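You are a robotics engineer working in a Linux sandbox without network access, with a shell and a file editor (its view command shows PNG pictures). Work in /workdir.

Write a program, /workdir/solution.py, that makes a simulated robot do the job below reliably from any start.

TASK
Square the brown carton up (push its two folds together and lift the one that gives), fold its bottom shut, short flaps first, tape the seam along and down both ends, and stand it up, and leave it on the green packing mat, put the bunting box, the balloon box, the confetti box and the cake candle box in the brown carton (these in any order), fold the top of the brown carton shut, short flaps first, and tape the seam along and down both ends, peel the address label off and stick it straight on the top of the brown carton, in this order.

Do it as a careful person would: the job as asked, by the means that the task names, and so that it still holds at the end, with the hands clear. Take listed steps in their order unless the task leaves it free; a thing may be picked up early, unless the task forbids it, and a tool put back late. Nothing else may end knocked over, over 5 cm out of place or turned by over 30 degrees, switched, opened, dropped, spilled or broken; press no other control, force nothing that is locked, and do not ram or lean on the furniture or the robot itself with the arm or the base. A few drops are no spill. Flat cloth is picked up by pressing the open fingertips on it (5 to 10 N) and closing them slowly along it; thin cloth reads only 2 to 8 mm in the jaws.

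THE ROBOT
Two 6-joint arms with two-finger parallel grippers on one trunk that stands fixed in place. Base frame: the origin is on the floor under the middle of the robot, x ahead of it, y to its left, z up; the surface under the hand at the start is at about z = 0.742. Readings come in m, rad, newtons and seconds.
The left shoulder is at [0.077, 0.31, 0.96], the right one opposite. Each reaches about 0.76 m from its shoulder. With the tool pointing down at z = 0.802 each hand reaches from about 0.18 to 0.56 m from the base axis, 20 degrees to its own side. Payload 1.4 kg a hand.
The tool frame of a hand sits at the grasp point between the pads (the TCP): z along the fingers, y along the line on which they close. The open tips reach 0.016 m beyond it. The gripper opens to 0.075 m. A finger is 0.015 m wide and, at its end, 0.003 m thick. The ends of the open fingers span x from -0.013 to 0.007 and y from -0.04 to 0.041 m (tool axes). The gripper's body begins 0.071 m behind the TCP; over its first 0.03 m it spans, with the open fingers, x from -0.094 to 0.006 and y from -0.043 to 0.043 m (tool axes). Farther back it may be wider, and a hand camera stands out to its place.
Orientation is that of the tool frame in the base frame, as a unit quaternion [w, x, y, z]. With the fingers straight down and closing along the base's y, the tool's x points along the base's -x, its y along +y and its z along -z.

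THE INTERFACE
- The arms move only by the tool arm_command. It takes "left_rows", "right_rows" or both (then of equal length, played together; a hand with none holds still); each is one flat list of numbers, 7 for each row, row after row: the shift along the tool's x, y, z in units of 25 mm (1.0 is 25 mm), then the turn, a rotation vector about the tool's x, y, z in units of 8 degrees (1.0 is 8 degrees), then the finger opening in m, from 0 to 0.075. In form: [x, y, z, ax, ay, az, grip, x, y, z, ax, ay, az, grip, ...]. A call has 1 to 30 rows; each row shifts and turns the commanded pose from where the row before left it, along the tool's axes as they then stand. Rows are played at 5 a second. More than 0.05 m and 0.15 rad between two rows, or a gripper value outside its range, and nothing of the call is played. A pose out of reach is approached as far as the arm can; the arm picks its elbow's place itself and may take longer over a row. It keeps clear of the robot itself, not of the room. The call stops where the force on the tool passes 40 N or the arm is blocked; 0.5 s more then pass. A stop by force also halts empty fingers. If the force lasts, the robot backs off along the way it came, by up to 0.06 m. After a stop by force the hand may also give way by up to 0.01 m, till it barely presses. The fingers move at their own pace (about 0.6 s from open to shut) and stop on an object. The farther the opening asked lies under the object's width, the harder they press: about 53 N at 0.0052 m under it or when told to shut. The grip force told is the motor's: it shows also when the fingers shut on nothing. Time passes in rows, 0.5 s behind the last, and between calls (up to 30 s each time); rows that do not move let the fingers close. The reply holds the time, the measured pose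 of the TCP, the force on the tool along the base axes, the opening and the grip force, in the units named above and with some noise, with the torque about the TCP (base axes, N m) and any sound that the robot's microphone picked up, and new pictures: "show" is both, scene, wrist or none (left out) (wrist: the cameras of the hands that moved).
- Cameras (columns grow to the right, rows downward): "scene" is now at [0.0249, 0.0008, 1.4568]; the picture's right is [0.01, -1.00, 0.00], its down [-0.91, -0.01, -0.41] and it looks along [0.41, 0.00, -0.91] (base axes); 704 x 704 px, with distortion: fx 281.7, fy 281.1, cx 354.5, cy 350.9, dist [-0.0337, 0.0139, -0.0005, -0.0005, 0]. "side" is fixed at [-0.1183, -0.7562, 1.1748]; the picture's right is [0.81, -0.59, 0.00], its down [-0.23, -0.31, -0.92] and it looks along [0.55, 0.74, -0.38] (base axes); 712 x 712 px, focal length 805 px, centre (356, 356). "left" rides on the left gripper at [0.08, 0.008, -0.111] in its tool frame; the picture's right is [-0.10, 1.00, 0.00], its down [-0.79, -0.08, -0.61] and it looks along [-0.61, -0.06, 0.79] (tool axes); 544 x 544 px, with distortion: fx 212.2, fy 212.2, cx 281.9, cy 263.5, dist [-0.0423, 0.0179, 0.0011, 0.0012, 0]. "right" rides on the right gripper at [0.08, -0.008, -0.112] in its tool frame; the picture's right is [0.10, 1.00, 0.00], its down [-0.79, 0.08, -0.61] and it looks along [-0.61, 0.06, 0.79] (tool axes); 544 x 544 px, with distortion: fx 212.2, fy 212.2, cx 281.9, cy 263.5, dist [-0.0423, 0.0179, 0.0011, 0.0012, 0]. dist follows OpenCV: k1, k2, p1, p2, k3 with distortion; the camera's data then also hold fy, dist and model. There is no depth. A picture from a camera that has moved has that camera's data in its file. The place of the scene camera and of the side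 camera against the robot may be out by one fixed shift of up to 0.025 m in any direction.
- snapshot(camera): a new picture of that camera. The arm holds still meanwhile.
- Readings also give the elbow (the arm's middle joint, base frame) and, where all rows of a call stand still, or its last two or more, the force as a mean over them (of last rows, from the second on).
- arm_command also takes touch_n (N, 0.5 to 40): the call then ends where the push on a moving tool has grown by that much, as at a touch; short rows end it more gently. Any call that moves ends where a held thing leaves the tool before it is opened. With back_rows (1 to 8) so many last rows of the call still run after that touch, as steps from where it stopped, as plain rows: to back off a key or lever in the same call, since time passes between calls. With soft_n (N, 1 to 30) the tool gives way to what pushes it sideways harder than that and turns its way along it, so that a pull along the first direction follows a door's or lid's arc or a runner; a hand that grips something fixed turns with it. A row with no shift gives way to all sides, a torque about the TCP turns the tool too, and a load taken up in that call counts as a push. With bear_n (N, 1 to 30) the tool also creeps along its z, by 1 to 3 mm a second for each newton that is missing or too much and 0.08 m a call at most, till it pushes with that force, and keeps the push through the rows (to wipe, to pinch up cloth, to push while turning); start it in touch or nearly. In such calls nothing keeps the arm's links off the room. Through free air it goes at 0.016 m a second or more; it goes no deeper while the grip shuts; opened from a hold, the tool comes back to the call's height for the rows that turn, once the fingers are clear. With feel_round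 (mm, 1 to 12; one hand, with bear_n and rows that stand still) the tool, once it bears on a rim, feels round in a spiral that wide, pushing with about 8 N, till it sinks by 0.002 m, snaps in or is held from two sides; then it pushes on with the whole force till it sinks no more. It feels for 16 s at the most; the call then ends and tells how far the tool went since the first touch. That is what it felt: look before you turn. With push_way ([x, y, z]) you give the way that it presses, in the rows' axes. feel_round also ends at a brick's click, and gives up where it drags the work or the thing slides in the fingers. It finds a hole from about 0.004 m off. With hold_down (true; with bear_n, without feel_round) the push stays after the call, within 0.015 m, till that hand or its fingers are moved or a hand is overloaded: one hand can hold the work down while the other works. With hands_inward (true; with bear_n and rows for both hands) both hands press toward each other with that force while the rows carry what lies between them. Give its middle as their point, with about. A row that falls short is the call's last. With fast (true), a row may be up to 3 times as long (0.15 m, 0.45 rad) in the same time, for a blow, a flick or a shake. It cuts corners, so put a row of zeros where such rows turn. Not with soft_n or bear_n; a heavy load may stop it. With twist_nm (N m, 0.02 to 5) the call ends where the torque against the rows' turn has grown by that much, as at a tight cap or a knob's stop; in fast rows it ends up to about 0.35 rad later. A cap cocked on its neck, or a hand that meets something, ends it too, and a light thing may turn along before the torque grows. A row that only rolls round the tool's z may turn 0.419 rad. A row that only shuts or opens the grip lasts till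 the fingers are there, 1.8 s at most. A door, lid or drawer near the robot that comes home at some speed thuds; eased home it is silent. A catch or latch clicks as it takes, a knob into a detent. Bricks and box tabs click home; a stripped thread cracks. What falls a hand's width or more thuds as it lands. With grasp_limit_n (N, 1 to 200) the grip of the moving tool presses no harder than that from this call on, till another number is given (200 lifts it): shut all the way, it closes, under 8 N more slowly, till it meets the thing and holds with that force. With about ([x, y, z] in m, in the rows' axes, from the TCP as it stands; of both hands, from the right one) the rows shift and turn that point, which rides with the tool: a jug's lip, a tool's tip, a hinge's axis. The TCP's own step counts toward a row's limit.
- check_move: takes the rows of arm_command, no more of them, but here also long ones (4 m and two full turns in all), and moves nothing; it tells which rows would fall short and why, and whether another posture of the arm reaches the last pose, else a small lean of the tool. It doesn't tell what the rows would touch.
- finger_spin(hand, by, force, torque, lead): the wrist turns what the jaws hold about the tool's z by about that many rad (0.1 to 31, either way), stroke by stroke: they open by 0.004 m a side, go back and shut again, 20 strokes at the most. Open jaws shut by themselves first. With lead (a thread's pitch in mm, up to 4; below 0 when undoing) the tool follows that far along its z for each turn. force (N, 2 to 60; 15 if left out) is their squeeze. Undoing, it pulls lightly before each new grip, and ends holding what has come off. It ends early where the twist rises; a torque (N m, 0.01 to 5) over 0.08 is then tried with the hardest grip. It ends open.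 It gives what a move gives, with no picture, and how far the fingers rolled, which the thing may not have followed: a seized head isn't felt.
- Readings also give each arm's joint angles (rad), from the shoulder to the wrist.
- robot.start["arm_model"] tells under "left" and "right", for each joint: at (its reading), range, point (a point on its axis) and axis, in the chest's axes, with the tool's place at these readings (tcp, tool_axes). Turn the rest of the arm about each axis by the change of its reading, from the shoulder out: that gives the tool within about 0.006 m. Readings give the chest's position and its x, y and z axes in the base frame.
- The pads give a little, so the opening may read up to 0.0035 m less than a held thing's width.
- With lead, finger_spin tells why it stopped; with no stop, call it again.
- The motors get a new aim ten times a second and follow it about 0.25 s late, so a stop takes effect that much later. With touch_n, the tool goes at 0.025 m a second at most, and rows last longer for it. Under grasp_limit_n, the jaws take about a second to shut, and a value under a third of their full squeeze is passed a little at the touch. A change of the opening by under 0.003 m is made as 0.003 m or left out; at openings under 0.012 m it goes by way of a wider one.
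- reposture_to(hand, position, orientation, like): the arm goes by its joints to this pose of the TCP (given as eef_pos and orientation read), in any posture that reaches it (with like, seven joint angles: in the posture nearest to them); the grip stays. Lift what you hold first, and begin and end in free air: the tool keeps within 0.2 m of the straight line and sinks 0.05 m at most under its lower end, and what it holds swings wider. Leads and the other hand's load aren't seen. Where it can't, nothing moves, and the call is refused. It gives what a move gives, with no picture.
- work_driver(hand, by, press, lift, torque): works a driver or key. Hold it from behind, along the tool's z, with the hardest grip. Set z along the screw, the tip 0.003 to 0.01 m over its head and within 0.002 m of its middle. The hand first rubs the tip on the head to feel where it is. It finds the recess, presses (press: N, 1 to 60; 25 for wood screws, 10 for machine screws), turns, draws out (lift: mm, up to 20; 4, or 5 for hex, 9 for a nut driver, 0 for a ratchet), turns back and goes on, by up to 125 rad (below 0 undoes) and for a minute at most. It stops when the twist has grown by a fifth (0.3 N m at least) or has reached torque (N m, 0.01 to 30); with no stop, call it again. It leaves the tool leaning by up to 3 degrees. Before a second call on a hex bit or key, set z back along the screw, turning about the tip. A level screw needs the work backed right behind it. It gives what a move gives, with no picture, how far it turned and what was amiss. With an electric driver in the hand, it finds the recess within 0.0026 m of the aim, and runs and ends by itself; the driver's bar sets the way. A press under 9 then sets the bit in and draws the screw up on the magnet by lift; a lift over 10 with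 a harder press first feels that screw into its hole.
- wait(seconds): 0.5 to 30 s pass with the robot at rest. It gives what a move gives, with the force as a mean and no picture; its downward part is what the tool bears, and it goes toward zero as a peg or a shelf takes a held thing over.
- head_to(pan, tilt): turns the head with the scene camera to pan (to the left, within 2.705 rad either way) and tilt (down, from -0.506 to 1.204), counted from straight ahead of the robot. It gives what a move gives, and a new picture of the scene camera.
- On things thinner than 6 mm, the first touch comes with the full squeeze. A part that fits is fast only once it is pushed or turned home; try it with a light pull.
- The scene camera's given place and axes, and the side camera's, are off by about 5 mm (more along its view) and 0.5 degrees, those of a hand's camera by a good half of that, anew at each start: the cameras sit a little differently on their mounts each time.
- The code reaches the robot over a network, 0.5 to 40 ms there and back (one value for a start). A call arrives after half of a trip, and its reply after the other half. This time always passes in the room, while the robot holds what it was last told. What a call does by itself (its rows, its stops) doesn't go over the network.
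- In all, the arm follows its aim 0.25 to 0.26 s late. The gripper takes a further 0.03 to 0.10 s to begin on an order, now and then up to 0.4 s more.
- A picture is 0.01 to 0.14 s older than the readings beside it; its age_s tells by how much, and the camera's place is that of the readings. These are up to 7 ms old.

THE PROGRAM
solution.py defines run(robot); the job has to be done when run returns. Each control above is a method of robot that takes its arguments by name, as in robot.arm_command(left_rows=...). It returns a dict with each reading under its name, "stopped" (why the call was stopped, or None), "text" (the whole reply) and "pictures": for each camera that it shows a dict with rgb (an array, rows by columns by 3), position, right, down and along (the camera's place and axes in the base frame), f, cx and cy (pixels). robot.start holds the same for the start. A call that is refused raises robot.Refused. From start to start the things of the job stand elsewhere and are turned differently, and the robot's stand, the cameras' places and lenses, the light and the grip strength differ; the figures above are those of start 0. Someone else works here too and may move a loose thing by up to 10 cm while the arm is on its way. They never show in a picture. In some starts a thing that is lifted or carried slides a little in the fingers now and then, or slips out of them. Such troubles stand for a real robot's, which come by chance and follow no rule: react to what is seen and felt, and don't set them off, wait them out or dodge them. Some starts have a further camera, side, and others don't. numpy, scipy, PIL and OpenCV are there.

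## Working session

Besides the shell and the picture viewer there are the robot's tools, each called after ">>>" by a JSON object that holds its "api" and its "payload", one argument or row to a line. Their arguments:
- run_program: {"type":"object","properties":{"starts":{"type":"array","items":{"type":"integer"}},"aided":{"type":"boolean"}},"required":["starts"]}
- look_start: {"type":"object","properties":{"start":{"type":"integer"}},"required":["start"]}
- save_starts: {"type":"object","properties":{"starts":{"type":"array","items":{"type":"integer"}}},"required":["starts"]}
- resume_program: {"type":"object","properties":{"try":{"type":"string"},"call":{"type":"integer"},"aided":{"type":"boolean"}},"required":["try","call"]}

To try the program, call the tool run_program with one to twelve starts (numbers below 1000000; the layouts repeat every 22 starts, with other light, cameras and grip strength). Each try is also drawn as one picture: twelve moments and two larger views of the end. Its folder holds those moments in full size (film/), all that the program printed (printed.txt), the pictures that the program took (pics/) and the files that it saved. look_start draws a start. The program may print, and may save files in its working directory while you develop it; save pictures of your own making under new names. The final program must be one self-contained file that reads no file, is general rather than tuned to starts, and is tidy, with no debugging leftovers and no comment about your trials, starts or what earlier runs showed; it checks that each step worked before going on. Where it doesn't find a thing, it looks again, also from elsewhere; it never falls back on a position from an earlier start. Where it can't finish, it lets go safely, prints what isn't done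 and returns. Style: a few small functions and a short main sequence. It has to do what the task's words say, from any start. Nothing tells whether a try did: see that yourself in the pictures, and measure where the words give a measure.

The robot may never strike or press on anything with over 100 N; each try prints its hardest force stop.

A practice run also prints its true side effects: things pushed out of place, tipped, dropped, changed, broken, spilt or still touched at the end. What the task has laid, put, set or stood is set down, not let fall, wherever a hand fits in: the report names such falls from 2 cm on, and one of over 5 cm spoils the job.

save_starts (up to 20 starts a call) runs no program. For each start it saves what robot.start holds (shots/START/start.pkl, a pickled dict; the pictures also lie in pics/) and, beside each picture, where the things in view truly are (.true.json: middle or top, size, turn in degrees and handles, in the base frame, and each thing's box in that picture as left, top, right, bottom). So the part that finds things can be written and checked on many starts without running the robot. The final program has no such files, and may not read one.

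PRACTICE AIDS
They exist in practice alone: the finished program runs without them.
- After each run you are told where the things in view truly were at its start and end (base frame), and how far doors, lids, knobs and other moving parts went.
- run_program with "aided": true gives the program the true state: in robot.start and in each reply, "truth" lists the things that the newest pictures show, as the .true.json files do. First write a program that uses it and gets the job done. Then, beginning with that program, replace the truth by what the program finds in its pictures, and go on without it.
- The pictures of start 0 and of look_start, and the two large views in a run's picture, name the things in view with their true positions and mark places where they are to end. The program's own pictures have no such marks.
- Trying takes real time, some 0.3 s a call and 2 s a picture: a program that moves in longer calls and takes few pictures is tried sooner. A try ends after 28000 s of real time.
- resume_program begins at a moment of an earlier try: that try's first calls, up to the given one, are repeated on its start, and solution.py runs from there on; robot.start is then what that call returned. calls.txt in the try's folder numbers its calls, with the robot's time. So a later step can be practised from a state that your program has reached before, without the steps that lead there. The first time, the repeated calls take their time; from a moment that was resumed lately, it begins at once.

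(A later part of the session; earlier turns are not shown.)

>>> {"api": "run_program", "payload": {
  "starts": [0,1,3,4,8,9,11,15,16,18,19,20],
  "aided": true
}}

```text
start 0: the program ran to its end; ended at 447 s after 260 calls; force stops 0; side effects: none; picture: runs/106_start0/film.png
truly, at the start (base frame, m): brown carton middle [0.422, -0.05, 0.744], turned -65.0 degrees; green packing mat top [0.435, -0.05, 0.742], turned -90.0 degrees; bunting box middle [0.388, 0.4, 0.755], turned 133.0 degrees; brown carton inside top [0.382, -0.069, 0.82], turned -65.0 degrees; balloon box middle [0.3, -0.303, 0.759], turned 137.0 degrees; confetti box middle [0.323, -0.421, 0.757], turned 43.0 degrees; cake candle box middle [0.39, 0.204, 0.751], turned -85.0 degrees; address label middle [0.647, 0.21, 0.816], turned -52.0 degrees; brown carton back bottom flap middle [0.405, -0.223, 0.753], turned to 0.0 degrees (shut 90.0, open 0.0); brown carton right bottom flap middle [0.421, -0.249, 0.746], turned to -0.0 degrees (shut 90.0, open 0.0); brown carton front bottom flap middle [0.342, -0.087, 0.744], turned to 0.0 degrees (shut 90.0, open 0.0); brown carton left bottom flap middle [0.333, -0.059, 0.75], turned to 0.0 degrees (shut 90.0, open 0.0); brown carton back wall middle [0.486, -0.186, 0.753], turned to 178.0 degrees (shut 90.0, open 0.0); brown carton right wall middle [0.498, -0.213, 0.746], turned to 2.0 degrees (shut 90.0, open 0.0); brown carton left wall middle [0.41, -0.023, 0.75], turned to 2.0 degrees (shut 90.0, open 0.0); brown carton back top flap middle [0.566, -0.148, 0.753], turned to 0.0 degrees (shut 90.0, open 0.0)
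truly, at the end (base frame, m): brown carton middle [0.39, -0.05, 0.747], turned -55.0 degrees; green packing mat top [0.435, -0.05, 0.742], turned -90.0 degrees; bunting box middle [0.388, 0.4, 0.755], turned 133.0 degrees; brown carton inside top [0.355, -0.078, 0.824], turned -55.0 degrees; balloon box middle [0.305, -0.526, 0.758], turned 90.0 degrees; confetti box middle [0.323, -0.421, 0.757], turned 43.0 degrees; cake candle box middle [0.386, 0.275, 0.751], turned -89.0 degrees; address label middle [0.647, 0.21, 0.816], turned -52.0 degrees; brown carton back bottom flap middle [0.402, -0.224, 0.751], turned to 0.0 degrees (shut 90.0, open 0.0); brown carton right bottom flap middle [0.422, -0.247, 0.744], turned to 0.2 degrees (shut 90.0, open 0.0)
truly, parts that move: brown carton back bottom flap turns from 90 (shut) to 0 (open) degrees: 0 at the start, -0.4 to 0 on the way, 0 at the end; brown carton right bottom flap turns from 90 (shut) to 0 (open) degrees: -0 at the start, -0 to 0.7 on the way, 0.2 at the end; brown carton front bottom flap turns from 90 (shut) to 0 (open) degrees: 0 at the start, 0 to 0.1 on the way, 0.1 at the end; brown carton left bottom flap turns from 90 (shut) to 0 (open) degrees: 0 at the start, 0 to 0.3 on the way, 0.2 at the end; brown carton back wall turns from 90 (shut) to 0 (open) degrees: 178 at the start, 178 to 178 on the way, 178 at the end; brown carton right wall turns from 90 (shut) to 0 (open) degrees: 2 at the start, 2 to 2 on the way, 2 at the end; brown carton left wall turns from 90 (shut) to 0 (open) degrees: 2 at the start, 2 to 2 on the way, 2 at the end; brown carton back top flap turns from 90 (shut) to 0 (open) degrees: 0 at the start, 0 to 0.4 on the way, 0.2 at the end
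DONE

start 1: the program ran to its end; ended at 307 s after 177 calls; force stops 0; side effects: none; picture: runs/106_start1/film.png
truly, at the start (base frame, m): brown carton middle [0.467, 0.039, 0.744], turned -58.0 degrees; green packing mat top [0.485, 0.0, 0.742], turned -90.0 degrees; bunting box middle [0.349, 0.441, 0.755], turned -11.0 degrees; brown carton inside top [0.429, 0.015, 0.82], turned -58.0 degrees; balloon box middle [0.385, -0.303, 0.758], turned 75.0 degrees; confetti box middle [0.4, -0.411, 0.757], turned 112.0 degrees; cake candle box middle [0.435, 0.296, 0.751], turned -22.0 degrees; address label middle [0.622, 0.313, 0.816], turned -90.0 degrees; brown carton front bottom flap middle [0.392, -0.008, 0.744], turned to 0.0 degrees (shut 90.0, open 0.0); brown carton back bottom flap middle [0.471, -0.136, 0.753], turned to 0.0 degrees (shut 90.0, open 0.0); brown carton left bottom flap middle [0.379, 0.019, 0.75], turned to 0.0 degrees (shut 90.0, open 0.0); brown carton left wall middle [0.451, 0.064, 0.75], turned to 2.0 degrees (shut 90.0, open 0.0); brown carton left top flap middle [0.523, 0.109, 0.75], turned to 0.0 degrees (shut 90.0, open 0.0); brown carton back wall middle [0.546, -0.089, 0.753], turned to 178.0 degrees (shut 90.0, open 0.0); brown carton front top flap middle [0.542, 0.086, 0.744], turned to 0.0 degrees (shut 90.0, open 0.0); brown carton back top flap middle [0.622, -0.042, 0.753], turned to 0.0 degrees (shut 90.0, open 0.0)
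truly, at the end (base frame, m): brown carton middle [0.467, 0.039, 0.744], turned -58.0 degrees; green packing mat top [0.485, 0.0, 0.742], turned -90.0 degrees; bunting box middle [0.349, 0.441, 0.755], turned -11.0 degrees; brown carton inside top [0.429, 0.015, 0.82], turned -58.0 degrees; balloon box middle [0.371, -0.527, 0.758], turned 89.0 degrees; confetti box middle [0.385, -0.415, 0.757], turned 100.0 degrees; cake candle box middle [0.433, 0.3, 0.751], turned -90.0 degrees; address label middle [0.622, 0.313, 0.816], turned -90.0 degrees; red tape gun middle [0.475, -0.41, 0.769], turned -88.0 degrees; brown carton right bottom flap middle [0.49, -0.159, 0.747], turned to 0.3 degrees (shut 90.0, open 0.0); brown carton back bottom flap middle [0.471, -0.135, 0.753], turned to 0.0 degrees (shut 90.0, open 0.0); brown carton right wall middle [0.562, -0.114, 0.746], turned to 2.0 degrees (shut 90.0, open 0.0); brown carton back wall middle [0.546, -0.088, 0.753], turned to 178.0 degrees (shut 90.0, open 0.0); brown carton right top flap middle [0.634, -0.069, 0.746], turned to 0.0 degrees (shut 90.0, open 0.0); brown carton back top flap middle [0.621, -0.041, 0.753], turned to 0.4 degrees (shut 90.0, open 0.0); brown carton front bottom flap middle [0.391, -0.008, 0.744], turned to 0.0 degrees (shut 90.0, open 0.0)
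truly, parts that move: brown carton front bottom flap turns from 90 (shut) to 0 (open) degrees: 0 at the start, 0 to 0 on the way, 0 at the end; brown carton back bottom flap turns from 90 (shut) to 0 (open) degrees: 0 at the start, 0 to 0 on the way, 0 at the end; brown carton left bottom flap turns from 90 (shut) to 0 (open) degrees: 0 at the start, 0 to 0.1 on the way, 0.1 at the end; brown carton left wall turns from 90 (shut) to 0 (open) degrees: 2 at the start, 2 to 2 on the way, 2 at the end; brown carton left top flap turns from 90 (shut) to 0 (open) degrees: 0 at the start, 0 to 0 on the way, 0 at the end; brown carton back wall turns from 90 (shut) to 0 (open) degrees: 178 at the start, 178 to 178 on the way, 178 at the end; brown carton front top flap turns from 90 (shut) to 0 (open) degrees: 0 at the start, 0 to 0 on the way, 0 at the end; brown carton back top flap turns from 90 (shut) to 0 (open) degrees: 0 at the start, 0 to 0.6 on the way, 0.4 at the end
EXC

start 3: the program ran to its end; ended at 411 s after 226 calls; force stops 0; side effects: none; picture: runs/106_start3/film.png
truly, at the start (base frame, m): brown carton middle [0.448, 0.086, 0.744], turned -63.0 degrees; green packing mat top [0.435, 0.1, 0.742], turned -90.0 degrees; bunting box middle [0.426, 0.36, 0.756], turned -153.0 degrees; brown carton inside top [0.408, 0.066, 0.82], turned -63.0 degrees; balloon box middle [0.351, -0.224, 0.758], turned 168.0 degrees; confetti box middle [0.337, -0.373, 0.757], turned -120.0 degrees; cake candle box middle [0.457, 0.517, 0.751], turned -14.0 degrees; address label middle [0.562, 0.404, 0.816], turned -77.0 degrees; brown carton left bottom flap middle [0.358, 0.075, 0.75], turned to 0.0 degrees (shut 90.0, open 0.0); brown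 carton left wall middle [0.434, 0.113, 0.75], turned to 2.0 degrees (shut 90.0, open 0.0); brown carton front bottom flap middle [0.368, 0.046, 0.744], turned to 0.0 degrees (shut 90.0, open 0.0); brown carton left top flap middle [0.51, 0.151, 0.75], turned to 0.0 degrees (shut 90.0, open 0.0); brown carton front top flap middle [0.527, 0.125, 0.744], turned to 0.0 degrees (shut 90.0, open 0.0); label feeder middle [0.588, 0.41, 0.777], turned -77.0 degrees; brown carton right bottom flap middle [0.452, -0.113, 0.746], turned to -0.0 degrees (shut 90.0, open 0.0); brown carton back bottom flap middle [0.435, -0.088, 0.753], turned to 0.0 degrees (shut 90.0, open 0.0)
truly, at the end (base frame, m): brown carton middle [0.445, 0.087, 0.744], turned -63.0 degrees; green packing mat top [0.435, 0.1, 0.742], turned -90.0 degrees; bunting box middle [0.422, 0.401, 0.755], turned -91.0 degrees; brown carton inside top [0.405, 0.067, 0.82], turned -63.0 degrees; balloon box middle [0.347, -0.5, 0.758], turned 91.0 degrees; confetti box middle [0.337, -0.373, 0.757], turned -120.0 degrees; cake candle box middle [0.457, 0.517, 0.751], turned -14.0 degrees; address label middle [0.562, 0.404, 0.816], turned -77.0 degrees
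truly, parts that move: brown carton left bottom flap turns from 90 (shut) to 0 (open) degrees: 0 at the start, 0 to 0.1 on the way, 0.1 at the end; brown carton left wall turns from 90 (shut) to 0 (open) degrees: 2 at the start, 2 to 2 on the way, 2 at the end; brown carton front bottom flap turns from 90 (shut) to 0 (open) degrees: 0 at the start, 0 to 0.1 on the way, 0.1 at the end; brown carton left top flap turns from 90 (shut) to 0 (open) degrees: 0 at the start, 0 to 0 on the way, 0 at the end; brown carton front top flap turns from 90 (shut) to 0 (open) degrees: 0 at the start, 0 to 0 on the way, -0 at the end; brown carton right bottom flap turns from 90 (shut) to 0 (open) degrees: -0 at the start, -0 to 0.3 on the way, 0.3 at the end; brown carton back bottom flap turns from 90 (shut) to 0 (open) degrees: 0 at the start, 0 to 0.1 on the way, 0.1 at the end; brown carton back wall turns from 90 (shut) to 0 (open) degrees: 178 at the start, 178 to 178 on the way, 178 at the end
DONE

start 4: the program ran to its end; ended at 567 s after 315 calls; force stops 0; side effects: post confetti on the floor; post balloons on the floor; picture: runs/106_start4/film.png
truly, at the start (base frame, m): brown carton middle [0.532, 0.177, 0.744], turned -97.0 degrees; green packing mat top [0.585, 0.1, 0.742], turned -90.0 degrees; bunting box middle [0.55, 0.484, 0.755], turned 19.0 degrees; brown carton inside top [0.487, 0.183, 0.82], turned -97.0 degrees; balloon box middle [0.475, -0.213, 0.758], turned -8.0 degrees; confetti box middle [0.5, -0.325, 0.757], turned 167.0 degrees; cake candle box middle [0.6, 0.356, 0.751], turned -72.0 degrees; address label middle [0.778, 0.402, 0.816], turned -127.0 degrees; brown carton left bottom flap middle [0.451, 0.218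, 0.75], turned to 0.0 degrees (shut 90.0, open 0.0); brown carton right bottom flap middle [0.425, 0.009, 0.746], turned to -0.0 degrees (shut 90.0, open 0.0); brown carton back bottom flap middle [0.425, 0.04, 0.753], turned to 0.0 degrees (shut 90.0, open 0.0); brown carton front bottom flap middle [0.444, 0.188, 0.744], turned to 0.0 degrees (shut 90.0, open 0.0); brown carton back wall middle [0.513, 0.029, 0.753], turned to 178.0 degrees (shut 90.0, open 0.0); brown carton left wall middle [0.535, 0.207, 0.75], turned to 2.0 degrees (shut 90.0, open 0.0); brown carton back top flap middle [0.601, 0.018, 0.753], turned to 0.0 degrees (shut 90.0, open 0.0); brown carton left top flap middle [0.62, 0.197, 0.75], turned to 0.0 degrees (shut 90.0, open 0.0)
truly, at the end (base frame, m): brown carton middle [0.532, 0.177, 0.744], turned -97.0 degrees; green packing mat top [0.585, 0.1, 0.742], turned -90.0 degrees; bunting box middle [0.523, 0.471, 0.755], turned 19.0 degrees; brown carton inside top [0.487, 0.183, 0.82], turned -97.0 degrees; balloon box middle [0.156, -0.238, 0.018], turned 23.0 degrees; confetti box middle [0.458, 0.328, 0.025], turned 19.0 degrees; cake candle box middle [0.631, 0.475, 0.751], turned -45.0 degrees; address label middle [0.778, 0.402, 0.816], turned -127.0 degrees; red tape gun middle [0.559, -0.299, 0.767], turned -138.0 degrees
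truly, parts that move: brown carton left bottom flap turns from 90 (shut) to 0 (open) degrees: 0 at the start, 0 to 0 on the way, 0 at the end; brown carton right bottom flap turns from 90 (shut) to 0 (open) degrees: -0 at the start, -0 to -0 on the way, -0 at the end; brown carton back bottom flap turns from 90 (shut) to 0 (open) degrees: 0 at the start, 0 to 0 on the way, 0 at the end; brown carton front bottom flap turns from 90 (shut) to 0 (open) degrees: 0 at the start, 0 to 0 on the way, 0 at the end; brown carton back wall turns from 90 (shut) to 0 (open) degrees: 178 at the start, 178 to 178 on the way, 178 at the end; brown carton left wall turns from 90 (shut) to 0 (open) degrees: 2 at the start, 2 to 2 on the way, 2 at the end; brown carton back top flap turns from 90 (shut) to 0 (open) degrees: 0 at the start, 0 to 0 on the way, 0 at the end; brown carton left top flap turns from 90 (shut) to 0 (open) degrees: 0 at the start, 0 to 0 on the way, 0 at the end
DONE

start 8: the program ran to its end; ended at 397 s after 222 calls; force stops 0; side effects: none; picture: runs/106_start8/film.png
truly, at the start (base frame, m): brown carton middle [0.535, 0.115, 0.744], turned -100.0 degrees; green packing mat top [0.535, 0.05, 0.742], turned -90.0 degrees; bunting box middle [0.459, 0.423, 0.755], turned -176.0 degrees; brown carton inside top [0.491, 0.122, 0.82], turned -100.0 degrees; balloon box middle [0.443, -0.241, 0.758], turned 26.0 degrees; confetti box middle [0.45, -0.38, 0.757], turned -59.0 degrees; cake candle box middle [0.439, 0.291, 0.752], turned -171.0 degrees; address label middle [0.675, 0.383, 0.816], turned -88.0 degrees; brown carton left bottom flap middle [0.456, 0.159, 0.75], turned to 0.0 degrees (shut 90.0, open 0.0); brown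 carton front bottom flap middle [0.447, 0.13, 0.744], turned to 0.0 degrees (shut 90.0, open 0.0); brown carton left wall middle [0.54, 0.144, 0.75], turned to 2.0 degrees (shut 90.0, open 0.0); brown carton back bottom flap middle [0.422, -0.018, 0.753], turned to 0.0 degrees (shut 90.0, open 0.0); brown carton left top flap middle [0.623, 0.13, 0.75], turned to 0.0 degrees (shut 90.0, open 0.0); brown carton front top flap middle [0.622, 0.1, 0.744], turned to 0.0 degrees (shut 90.0, open 0.0); brown carton right bottom flap middle [0.42, -0.048, 0.746], turned to -0.0 degrees (shut 90.0, open 0.0); brown carton back wall middle [0.509, -0.033, 0.753], turned to 178.0 degrees (shut 90.0, open 0.0)
truly, at the end (base frame, m): brown carton middle [0.533, 0.115, 0.744], turned -99.0 degrees; green packing mat top [0.535, 0.05, 0.742], turned -90.0 degrees; bunting box middle [0.459, 0.423, 0.755], turned -176.0 degrees; brown carton inside top [0.489, 0.123, 0.82], turned -99.0 degrees; balloon box middle [0.423, -0.303, 0.758], turned 89.0 degrees; confetti box middle [0.405, -0.487, 0.757], turned -92.0 degrees; cake candle box middle [0.445, 0.545, 0.751], turned -90.0 degrees; address label middle [0.675, 0.383, 0.816], turned -88.0 degrees; red tape gun middle [0.526, -0.423, 0.769], turned -85.0 degrees
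truly, parts that move: brown carton left bottom flap turns from 90 (shut) to 0 (open) degrees: 0 at the start, 0 to 0 on the way, 0 at the end; brown carton front bottom flap turns from 90 (shut) to 0 (open) degrees: 0 at the start, 0 to 0 on the way, 0 at the end; brown carton left wall turns from 90 (shut) to 0 (open) degrees: 2 at the start, 2 to 2 on the way, 2 at the end; brown carton back bottom flap turns from 90 (shut) to 0 (open) degrees: 0 at the start, 0 to 0 on the way, 0 at the end; brown carton left top flap turns from 90 (shut) to 0 (open) degrees: 0 at the start, 0 to 0.2 on the way, 0.2 at the end; brown carton front top flap turns from 90 (shut) to 0 (open) degrees: 0 at the start, 0 to 0.1 on the way, 0.1 at the end; brown carton right bottom flap turns from 90 (shut) to 0 (open) degrees: -0 at the start, -0 to 0.3 on the way, 0.3 at the end; brown carton back wall turns from 90 (shut) to 0 (open) degrees: 178 at the start, 178 to 178 on the way, 178 at the end
DONE

start 9: the program ran to its end; ended at 352 s after 199 calls; force stops 0; side effects: none; picture: runs/106_start9/film.png
truly, at the start (base frame, m): brown carton middle [0.505, -0.025, 0.744], turned -100.0 degrees; green packing mat top [0.535, -0.05, 0.742], turned -90.0 degrees; bunting box middle [0.541, 0.251, 0.755], turned 103.0 degrees; brown carton inside top [0.461, -0.017, 0.82], turned -100.0 degrees; balloon box middle [0.417, -0.338, 0.758], turned 93.0 degrees; confetti box middle [0.39, -0.473, 0.757], turned 26.0 degrees; cake candle box middle [0.4, 0.273, 0.751], turned 84.0 degrees; address label middle [0.675, 0.291, 0.816], turned -63.0 degrees; brown carton right bottom flap middle [0.389, -0.186, 0.746], turned to -0.0 degrees (shut 90.0,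 open 0.0); brown carton back bottom flap middle [0.39, -0.156, 0.753], turned to 0.0 degrees (shut 90.0, open 0.0); brown carton right wall middle [0.472, -0.202, 0.746], turned to 2.0 degrees (shut 90.0, open 0.0); brown carton back wall middle [0.478, -0.172, 0.753], turned to 178.0 degrees (shut 90.0, open 0.0)
truly, at the end (base frame, m): brown carton middle [0.501, -0.015, 0.746], turned -103.0 degrees; green packing mat top [0.535, -0.05, 0.742], turned -90.0 degrees; bunting box middle [0.524, 0.323, 0.755], turned 179.0 degrees; brown carton inside top [0.457, -0.007, 0.823], turned -103.0 degrees; balloon box middle [0.423, -0.601, 0.758], turned 91.0 degrees; confetti box middle [0.39, -0.473, 0.757], turned 26.0 degrees; cake candle box middle [0.4, 0.273, 0.751], turned 84.0 degrees; address label middle [0.675, 0.291, 0.816], turned -63.0 degrees; red tape gun middle [0.527, -0.411, 0.769], turned -86.0 degrees; brown carton right bottom flap middle [0.378, -0.172, 0.745], turned to 0.2 degrees (shut 90.0, open 0.0)
truly, parts that move: brown carton right bottom flap turns from 90 (shut) to 0 (open) degrees: -0 at the start, -0 to 0.2 on the way, 0.2 at the end; brown carton back bottom flap turns from 90 (shut) to 0 (open) degrees: 0 at the start, -0.3 to 0.2 on the way, -0.3 at the end; brown carton right wall turns from 90 (shut) to 0 (open) degrees: 2 at the start, 2 to 2 on the way, 2 at the end; brown carton back wall turns from 90 (shut) to 0 (open) degrees: 178 at the start, 178 to 178 on the way, 178 at the end; brown carton left bottom flap turns from 90 (shut) to 0 (open) degrees: 0 at the start, 0 to 0 on the way, 0 at the end; brown carton left wall turns from 90 (shut) to 0 (open) degrees: 2 at the start, 2 to 2 on the way, 2 at the end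; brown carton front bottom flap turns from 90 (shut) to 0 (open) degrees: 0 at the start, 0 to 0.3 on the way, 0 at the end; brown carton left top flap turns from 90 (shut) to 0 (open) degrees: 0 at the start, 0 to 0.2 on the way, 0.2 at the end
DONE

start 11: the program ran to its end; ended at 194 s after 109 calls; force stops 0; side effects: none; picture: runs/106_start11/film.png
truly, at the start (base frame, m): brown carton middle [0.481, 0.112, 0.744], turned -99.0 degrees; green packing mat top [0.535, 0.05, 0.742], turned -90.0 degrees; bunting box middle [0.558, 0.518, 0.755], turned -88.0 degrees; brown carton inside top [0.437, 0.119, 0.82], turned -99.0 degrees; balloon box middle [0.423, -0.209, 0.759], turned 173.0 degrees; confetti box middle [0.411, -0.391, 0.757], turned -158.0 degrees; cake candle box middle [0.513, 0.377, 0.751], turned 56.0 degrees; address label middle [0.673, 0.378, 0.816], turned -122.0 degrees; brown carton back bottom flap middle [0.371, -0.023, 0.753], turned to 0.0 degrees (shut 90.0, open 0.0); brown carton right bottom flap middle [0.37, -0.053, 0.746], turned to -0.0 degrees (shut 90.0, open 0.0); brown carton back wall middle [0.459, -0.036, 0.753], turned to 178.0 degrees (shut 90.0, open 0.0); brown carton front bottom flap middle [0.393, 0.126, 0.744], turned to 0.0 degrees (shut 90.0, open 0.0); brown carton left bottom flap middle [0.402, 0.155, 0.75], turned to 0.0 degrees (shut 90.0, open 0.0); brown carton back top flap middle [0.547, -0.049, 0.753], turned to 0.0 degrees (shut 90.0, open 0.0); brown carton left wall middle [0.486, 0.142, 0.75], turned to 2.0 degrees (shut 90.0, open 0.0); brown carton front top flap middle [0.569, 0.099, 0.744], turned to 0.0 degrees (shut 90.0, open 0.0)
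truly, at the end (base frame, m): brown carton middle [0.49, 0.114, 0.744], turned -105.0 degrees; green packing mat top [0.535, 0.05, 0.742], turned -90.0 degrees; bunting box middle [0.558, 0.518, 0.755], turned -88.0 degrees; brown carton inside top [0.447, 0.125, 0.82], turned -105.0 degrees; balloon box middle [0.404, -0.498, 0.758], turned 90.0 degrees; confetti box middle [0.411, -0.391, 0.757], turned -158.0 degrees; cake candle box middle [0.513, 0.377, 0.751], turned 56.0 degrees; address label middle [0.673, 0.378, 0.816], turned -122.0 degrees; red tape gun middle [0.522, -0.417, 0.769], turned -87.0 degrees; brown carton back top flap middle [0.537, -0.054, 0.753], turned to 0.4 degrees (shut 90.0, open 0.0); brown carton back wall middle [0.452, -0.031, 0.753], turned to 178.0 degrees (shut 90.0, open 0.0); brown carton back bottom flap middle [0.366, -0.008, 0.753], turned to 0.2 degrees (shut 90.0, open 0.0)
truly, parts that move: brown carton back bottom flap turns from 90 (shut) to 0 (open) degrees: 0 at the start, 0 to 0.2 on the way, 0.2 at the end; brown carton right bottom flap turns from 90 (shut) to 0 (open) degrees: -0 at the start, -0 to -0 on the way, -0 at the end; brown carton back wall turns from 90 (shut) to 0 (open) degrees: 178 at the start, 178 to 178 on the way, 178 at the end; brown carton front bottom flap turns from 90 (shut) to 0 (open) degrees: 0 at the start, 0 to 0.1 on the way, 0.1 at the end; brown carton left bottom flap turns from 90 (shut) to 0 (open) degrees: 0 at the start, 0 to 0 on the way, 0 at the end; brown carton back top flap turns from 90 (shut) to 0 (open) degrees: 0 at the start, 0 to 0.4 on the way, 0.4 at the end; brown carton left wall turns from 90 (shut) to 0 (open) degrees: 2 at the start, 2 to 2 on the way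, 2 at the end; brown carton front top flap turns from 90 (shut) to 0 (open) degrees: 0 at the start, 0 to 0.4 on the way, 0.4 at the end
EXC

start 15: the program ran to its end; ended at 517 s after 283 calls; force stops 0; side effects: none; picture: runs/106_start15/film.png
truly, at the start (base frame, m): brown carton middle [0.512, 0.117, 0.744], turned -122.0 degrees; green packing mat top [0.485, 0.05, 0.742], turned -90.0 degrees; bunting box middle [0.383, 0.353, 0.755], turned -53.0 degrees; brown carton inside top [0.474, 0.141, 0.82], turned -122.0 degrees; balloon box middle [0.394, -0.222, 0.758], turned -117.0 degrees; confetti box middle [0.405, -0.345, 0.757], turned 170.0 degrees; cake candle box middle [0.509, 0.333, 0.751], turned -150.0 degrees; address label middle [0.698, 0.32, 0.816], turned -67.0 degrees; brown carton right bottom flap middle [0.344, 0.01, 0.746], turned to -0.0 degrees (shut 90.0, open 0.0); brown carton back bottom flap middle [0.357, 0.038, 0.753], turned to 0.0 degrees (shut 90.0, open 0.0); brown carton right wall middle [0.416, -0.035, 0.746], turned to 2.0 degrees (shut 90.0, open 0.0); brown carton back wall middle [0.432, -0.01, 0.753], turned to 178.0 degrees (shut 90.0, open 0.0); brown carton left bottom flap middle [0.456, 0.188, 0.75], turned to 0.0 degrees (shut 90.0, open 0.0); brown carton back top flap middle [0.507, -0.057, 0.753], turned to 0.0 degrees (shut 90.0, open 0.0); brown carton front bottom flap middle [0.437, 0.165, 0.744], turned to 0.0 degrees (shut 90.0, open 0.0); brown carton left wall middle [0.528, 0.143, 0.75], turned to 2.0 degrees (shut 90.0, open 0.0)
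truly, at the end (base frame, m): brown carton middle [0.515, 0.118, 0.744], turned -123.0 degrees; green packing mat top [0.485, 0.05, 0.742], turned -90.0 degrees; bunting box middle [0.374, 0.376, 0.755], turned -90.0 degrees; brown carton inside top [0.477, 0.142, 0.821], turned -123.0 degrees; balloon box middle [0.368, -0.475, 0.758], turned -92.0 degrees; confetti box middle [0.369, -0.379, 0.757], turned 71.0 degrees; cake candle box middle [0.514, 0.377, 0.751], turned 0.0 degrees; address label middle [0.698, 0.32, 0.816], turned -67.0 degrees; red tape gun middle [0.489, -0.419, 0.769], turned -83.0 degrees
truly, parts that move: brown carton right bottom flap turns from 90 (shut) to 0 (open) degrees: -0 at the start, -0 to 0.1 on the way, 0.1 at the end; brown carton back bottom flap turns from 90 (shut) to 0 (open) degrees: 0 at the start, 0 to 0 on the way, 0 at the end; brown carton right wall turns from 90 (shut) to 0 (open) degrees: 2 at the start, 2 to 2 on the way, 2 at the end; brown carton back wall turns from 90 (shut) to 0 (open) degrees: 178 at the start, 178 to 178 on the way, 178 at the end; brown carton left bottom flap turns from 90 (shut) to 0 (open) degrees: 0 at the start, 0 to 0 on the way, 0 at the end; brown carton back top flap turns from 90 (shut) to 0 (open) degrees: 0 at the start, 0 to 0.5 on the way, 0.5 at the end; brown carton front bottom flap turns from 90 (shut) to 0 (open) degrees: 0 at the start, 0 to 0 on the way, 0 at the end; brown carton left wall turns from 90 (shut) to 0 (open) degrees: 2 at the start, 2 to 2 on the way, 2 at the end
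DONE

start 16: the program ran to its end; ended at 630 s after 319 calls; force stops 0; side effects: none; picture: runs/106_start16/film.png
truly, at the start (base frame, m): brown carton middle [0.479, -0.101, 0.744], turned -97.0 degrees; green packing mat top [0.485, -0.1, 0.742], turned -90.0 degrees; bunting box middle [0.418, 0.316, 0.755], turned 7.0 degrees; brown carton inside top [0.435, -0.095, 0.82], turned -97.0 degrees; balloon box middle [0.412, -0.391, 0.758], turned -73.0 degrees; confetti box middle [0.437, -0.481, 0.757], turned 177.0 degrees; cake candle box middle [0.473, 0.133, 0.753], turned 28.0 degrees; address label middle [0.664, 0.203, 0.816], turned -88.0 degrees; brown carton back bottom flap middle [0.373, -0.239, 0.753], turned to 0.0 degrees (shut 90.0, open 0.0); brown carton right bottom flap middle [0.373, -0.269, 0.746], turned to -0.0 degrees (shut 90.0, open 0.0); brown carton back wall middle [0.461, -0.25, 0.753], turned to 178.0 degrees (shut 90.0, open 0.0); brown carton front bottom flap middle [0.391, -0.09, 0.744], turned to 0.0 degrees (shut 90.0, open 0.0); brown carton left bottom flap middle [0.399, -0.06, 0.75], turned to 0.0 degrees (shut 90.0, open 0.0); brown carton left wall middle [0.483, -0.071, 0.75], turned to 2.0 degrees (shut 90.0, open 0.0); brown carton back top flap middle [0.549, -0.261, 0.753], turned to 0.0 degrees (shut 90.0, open 0.0); brown carton right top flap middle [0.541, -0.29, 0.746], turned to -0.0 degrees (shut 90.0, open 0.0)
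truly, at the end (base frame, m): brown carton middle [0.484, -0.097, 0.744], turned -98.0 degrees; green packing mat top [0.485, -0.1, 0.742], turned -90.0 degrees; bunting box middle [0.418, 0.316, 0.755], turned 7.0 degrees; brown carton inside top [0.44, -0.091, 0.82], turned -98.0 degrees; balloon box middle [0.368, -0.509, 0.758], turned -132.0 degrees; confetti box middle [0.393, -0.677, 0.757], turned -91.0 degrees; cake candle box middle [0.514, 0.299, 0.751], turned 179.0 degrees; address label middle [0.664, 0.203, 0.816], turned -88.0 degrees; brown carton right bottom flap middle [0.374, -0.263, 0.746], turned to 0.0 degrees (shut 90.0, open 0.0); brown carton back bottom flap middle [0.375, -0.233, 0.753], turned to 0.4 degrees (shut 90.0, open 0.0); brown carton right wall middle [0.458, -0.275, 0.746], turned to 2.0 degrees (shut 90.0, open 0.0); brown carton back wall middle [0.463, -0.245, 0.753], turned to 178.0 degrees (shut 90.0, open 0.0)
truly, parts that move: brown carton back bottom flap turns from 90 (shut) to 0 (open) degrees: 0 at the start, 0 to 0.4 on the way, 0.4 at the end; brown carton right bottom flap turns from 90 (shut) to 0 (open) degrees: -0 at the start, -0 to 0.1 on the way, 0 at the end; brown carton back wall turns from 90 (shut) to 0 (open) degrees: 178 at the start, 178 to 178 on the way, 178 at the end; brown carton front bottom flap turns from 90 (shut) to 0 (open) degrees: 0 at the start, 0 to 0 on the way, 0 at the end; brown carton left bottom flap turns from 90 (shut) to 0 (open) degrees: 0 at the start, 0 to 0 on the way, 0 at the end; brown carton left wall turns from 90 (shut) to 0 (open) degrees: 2 at the start, 2 to 2 on the way, 2 at the end; brown carton back top flap turns from 90 (shut) to 0 (open) degrees: 0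 at the start, 0 to 0.5 on the way, 0.4 at the end; brown carton right top flap turns from 90 (shut) to 0 (open) degrees: -0 at the start, -0.1 to -0 on the way, -0 at the end
DONE

start 18: the program ran to its end; ended at 323 s after 148 calls; force stops 3, the hardest at 40 N; side effects: none; picture: runs/106_start18/film.png
truly, at the start (base frame, m): brown carton middle [0.413, -0.004, 0.744], turned -1.0 degrees; green packing mat top [0.435, 0.0, 0.742], turned -90.0 degrees; bunting box middle [0.44, 0.447, 0.755], turned 96.0 degrees; brown carton inside top [0.413, -0.049, 0.82], turned -1.0 degrees; balloon box middle [0.337, -0.312, 0.758], turned 85.0 degrees; confetti box middle [0.334, -0.422, 0.757], turned -65.0 degrees; cake candle box middle [0.357, 0.327, 0.751], turned 117.0 degrees; address label middle [0.569, 0.35, 0.816], turned -94.0 degrees; brown carton left bottom flap middle [0.382, -0.088, 0.75], turned to 0.0 degrees (shut 90.0, open 0.0); brown carton front bottom flap middle [0.412, -0.093, 0.744], turned to 0.0 degrees (shut 90.0, open 0.0); brown carton left wall middle [0.383, -0.004, 0.75], turned to 2.0 degrees (shut 90.0, open 0.0); brown carton left top flap middle [0.384, 0.081, 0.75], turned to 0.0 degrees (shut 90.0, open 0.0); brown carton front top flap middle [0.415, 0.085, 0.744], turned to 0.0 degrees (shut 90.0, open 0.0); brown carton back bottom flap middle [0.562, -0.095, 0.753], turned to 0.0 degrees (shut 90.0, open 0.0); brown carton back wall middle [0.563, -0.006, 0.753], turned to 178.0 degrees (shut 90.0, open 0.0); red tape gun middle [0.573, -0.387, 0.769], turned 29.0 degrees
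truly, at the end (base frame, m): brown carton middle [0.413, -0.004, 0.744], turned -1.0 degrees; green packing mat top [0.435, 0.0, 0.742], turned -90.0 degrees; bunting box middle [0.44, 0.447, 0.755], turned 96.0 degrees; brown carton inside top [0.413, -0.049, 0.82], turned -1.0 degrees; balloon box middle [0.343, -0.523, 0.758], turned 90.0 degrees; confetti box middle [0.334, -0.422, 0.757], turned -65.0 degrees; cake candle box middle [0.357, 0.327, 0.751], turned 117.0 degrees; address label middle [0.569, 0.35, 0.816], turned -94.0 degrees
truly, parts that move: brown carton left bottom flap turns from 90 (shut) to 0 (open) degrees: 0 at the start, 0 to 0 on the way, 0 at the end; brown carton front bottom flap turns from 90 (shut) to 0 (open) degrees: 0 at the start, 0 to 0 on the way, 0 at the end; brown carton left wall turns from 90 (shut) to 0 (open) degrees: 2 at the start, 2 to 2 on the way, 2 at the end; brown carton left top flap turns from 90 (shut) to 0 (open) degrees: 0 at the start, 0 to 0 on the way, 0 at the end; brown carton front top flap turns from 90 (shut) to 0 (open) degrees: 0 at the start, 0 to 0 on the way, 0 at the end; brown carton back bottom flap turns from 90 (shut) to 0 (open) degrees: 0 at the start, 0 to 0 on the way, 0 at the end; brown carton back wall turns from 90 (shut) to 0 (open) degrees: 178 at the start, 178 to 178 on the way, 178 at the end; brown carton back top flap turns from 90 (shut) to 0 (open) degrees: 0 at the start, 0 to 0 on the way, 0 at the end
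DONE

start 19: the program ran to its end; ended at 480 s after 244 calls; force stops 1, the hardest at 40 N; side effects: none; picture: runs/106_start19/film.png
truly, at the start (base frame, m): brown carton middle [0.428, -0.014, 0.744], turned -46.0 degrees; green packing mat top [0.435, -0.05, 0.742], turned -90.0 degrees; bunting box middle [0.416, 0.255, 0.755], turned 160.0 degrees; brown carton inside top [0.396, -0.045, 0.82], turned -46.0 degrees; balloon box middle [0.318, -0.299, 0.759], turned 32.0 degrees; confetti box middle [0.347, -0.484, 0.757], turned 10.0 degrees; cake candle box middle [0.31, 0.316, 0.751], turned -127.0 degrees; address label middle [0.581, 0.296, 0.816], turned -109.0 degrees; brown carton left wall middle [0.407, 0.008, 0.75], turned to 2.0 degrees (shut 90.0, open 0.0); brown carton left top flap middle [0.469, 0.066, 0.75], turned to 0.0 degrees (shut 90.0, open 0.0); brown carton left bottom flap middle [0.346, -0.051, 0.75], turned to 0.0 degrees (shut 90.0, open 0.0); brown carton front bottom flap middle [0.364, -0.076, 0.744], turned to 0.0 degrees (shut 90.0, open 0.0); brown carton front top flap middle [0.492, 0.047, 0.744], turned to 0.0 degrees (shut 90.0, open 0.0); brown carton back bottom flap middle [0.467, -0.184, 0.753], turned to 0.0 degrees (shut 90.0, open 0.0); brown carton back wall middle [0.532, -0.123, 0.753], turned to 178.0 degrees (shut 90.0, open 0.0); label feeder middle [0.606, 0.287, 0.777], turned -109.0 degrees
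truly, at the end (base frame, m): brown carton middle [0.382, 0.151, 0.761], turned -59.0 degrees; green packing mat top [0.435, -0.05, 0.742], turned -90.0 degrees; bunting box middle [0.423, 0.326, 0.755], turned -180.0 degrees; brown carton inside top [0.344, 0.122, 0.836], turned -59.0 degrees; balloon box middle [0.321, -0.599, 0.758], turned 90.0 degrees; confetti box middle [0.347, -0.484, 0.757], turned 10.0 degrees; cake candle box middle [0.31, 0.316, 0.751], turned -127.0 degrees; address label middle [0.581, 0.296, 0.816], turned -109.0 degrees; red tape gun middle [0.499, -0.424, 0.769], turned -86.0 degrees; brown carton left wall middle [0.366, 0.176, 0.77], turned to 2.0 degrees (shut 90.0, open 0.0); brown carton left top flap middle [0.439, 0.219, 0.773], turned to -0.6 degrees (shut 90.0, open 0.0); brown carton left bottom flap middle [0.293, 0.133, 0.768], turned to -0.2 degrees (shut 90.0, open 0.0)
truly, parts that move: brown carton left wall turns from 90 (shut) to 0 (open) degrees: 2 at the start, 2 to 2 on the way, 2 at the end; brown carton left top flap turns from 90 (shut) to 0 (open) degrees: 0 at the start, -0.6 to 0 on the way, -0.6 at the end; brown carton left bottom flap turns from 90 (shut) to 0 (open) degrees: 0 at the start, -0.2 to 0 on the way, -0.2 at the end; brown carton front bottom flap turns from 90 (shut) to 0 (open) degrees: 0 at the start, 0 to 0.6 on the way, 0.6 at the end; brown carton front top flap turns from 90 (shut) to 0 (open) degrees: 0 at the start, 0 to 0 on the way, 0 at the end; brown carton back bottom flap turns from 90 (shut) to 0 (open) degrees: 0 at the start, -0.4 to 0 on the way, -0.4 at the end; brown carton back wall turns from 90 (shut) to 0 (open) degrees: 178 at the start, 178 to 178 on the way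, 178 at the end; brown carton back top flap turns from 90 (shut) to 0 (open) degrees: 0 at the start, 0 to 0.3 on the way, 0.3 at the end
DONE

start 20: the program ran to its end; ended at 454 s after 243 calls; force stops 0; side effects: none; picture: runs/106_start20/film.png
truly, at the start (base frame, m): brown carton middle [0.5, 0.034, 0.744], turned -100.0 degrees; green packing mat top [0.485, 0.0, 0.742], turned -90.0 degrees; bunting box middle [0.458, 0.395, 0.755], turned 149.0 degrees; brown carton inside top [0.456, 0.042, 0.82], turned -100.0 degrees; balloon box middle [0.328, -0.268, 0.758], turned 11.0 degrees; confetti box middle [0.378, -0.389, 0.757], turned -134.0 degrees; cake candle box middle [0.347, 0.3, 0.751], turned -82.0 degrees; address label middle [0.576, 0.301, 0.816], turned -88.0 degrees; brown carton back bottom flap middle [0.385, -0.098, 0.753], turned to 0.0 degrees (shut 90.0, open 0.0); brown carton right bottom flap middle [0.384, -0.128, 0.746], turned to -0.0 degrees (shut 90.0, open 0.0); brown carton back wall middle [0.473, -0.114, 0.753], turned to 178.0 degrees (shut 90.0, open 0.0); brown carton front bottom flap middle [0.412, 0.05, 0.744], turned to 0.0 degrees (shut 90.0, open 0.0); brown carton left bottom flap middle [0.422, 0.079, 0.75], turned to 0.0 degrees (shut 90.0, open 0.0); brown carton back top flap middle [0.56, -0.13, 0.753], turned to 0.0 degrees (shut 90.0, open 0.0); brown carton left wall middle [0.505, 0.063, 0.75], turned to 2.0 degrees (shut 90.0, open 0.0); brown carton front top flap middle [0.587, 0.018, 0.744], turned to 0.0 degrees (shut 90.0, open 0.0)
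truly, at the end (base frame, m): brown carton middle [0.481, 0.108, 0.744], turned -99.0 degrees; green packing mat top [0.485, 0.0, 0.742], turned -90.0 degrees; bunting box middle [0.458, 0.395, 0.755], turned 149.0 degrees; brown carton inside top [0.437, 0.115, 0.821], turned -99.0 degrees; balloon box middle [0.339, -0.505, 0.758], turned 84.0 degrees; confetti box middle [0.369, -0.4, 0.757], turned -153.0 degrees; cake candle box middle [0.347, 0.3, 0.751], turned -82.0 degrees; address label middle [0.576, 0.301, 0.816], turned -88.0 degrees; red tape gun middle [0.493, -0.422, 0.769], turned -84.0 degrees
truly, parts that move: brown carton back bottom flap turns from 90 (shut) to 0 (open) degrees: 0 at the start, 0 to 0.2 on the way, 0.2 at the end; brown carton right bottom flap turns from 90 (shut) to 0 (open) degrees: -0 at the start, -0 to -0 on the way, -0 at the end; brown carton back wall turns from 90 (shut) to 0 (open) degrees: 178 at the start, 178 to 178 on the way, 178 at the end; brown carton front bottom flap turns from 90 (shut) to 0 (open) degrees: 0 at the start, 0 to 0 on the way, 0 at the end; brown carton left bottom flap turns from 90 (shut) to 0 (open) degrees: 0 at the start, 0 to 0 on the way, 0 at the end; brown carton back top flap turns from 90 (shut) to 0 (open) degrees: 0 at the start, -0.6 to 0 on the way, -0.6 at the end; brown carton left wall turns from 90 (shut) to 0 (open) degrees: 2 at the start, 2 to 2 on the way, 2 at the end; brown carton front top flap turns from 90 (shut) to 0 (open) degrees: 0 at the start, 0 to 0.2 on the way, 0.2 at the end
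DONE
```

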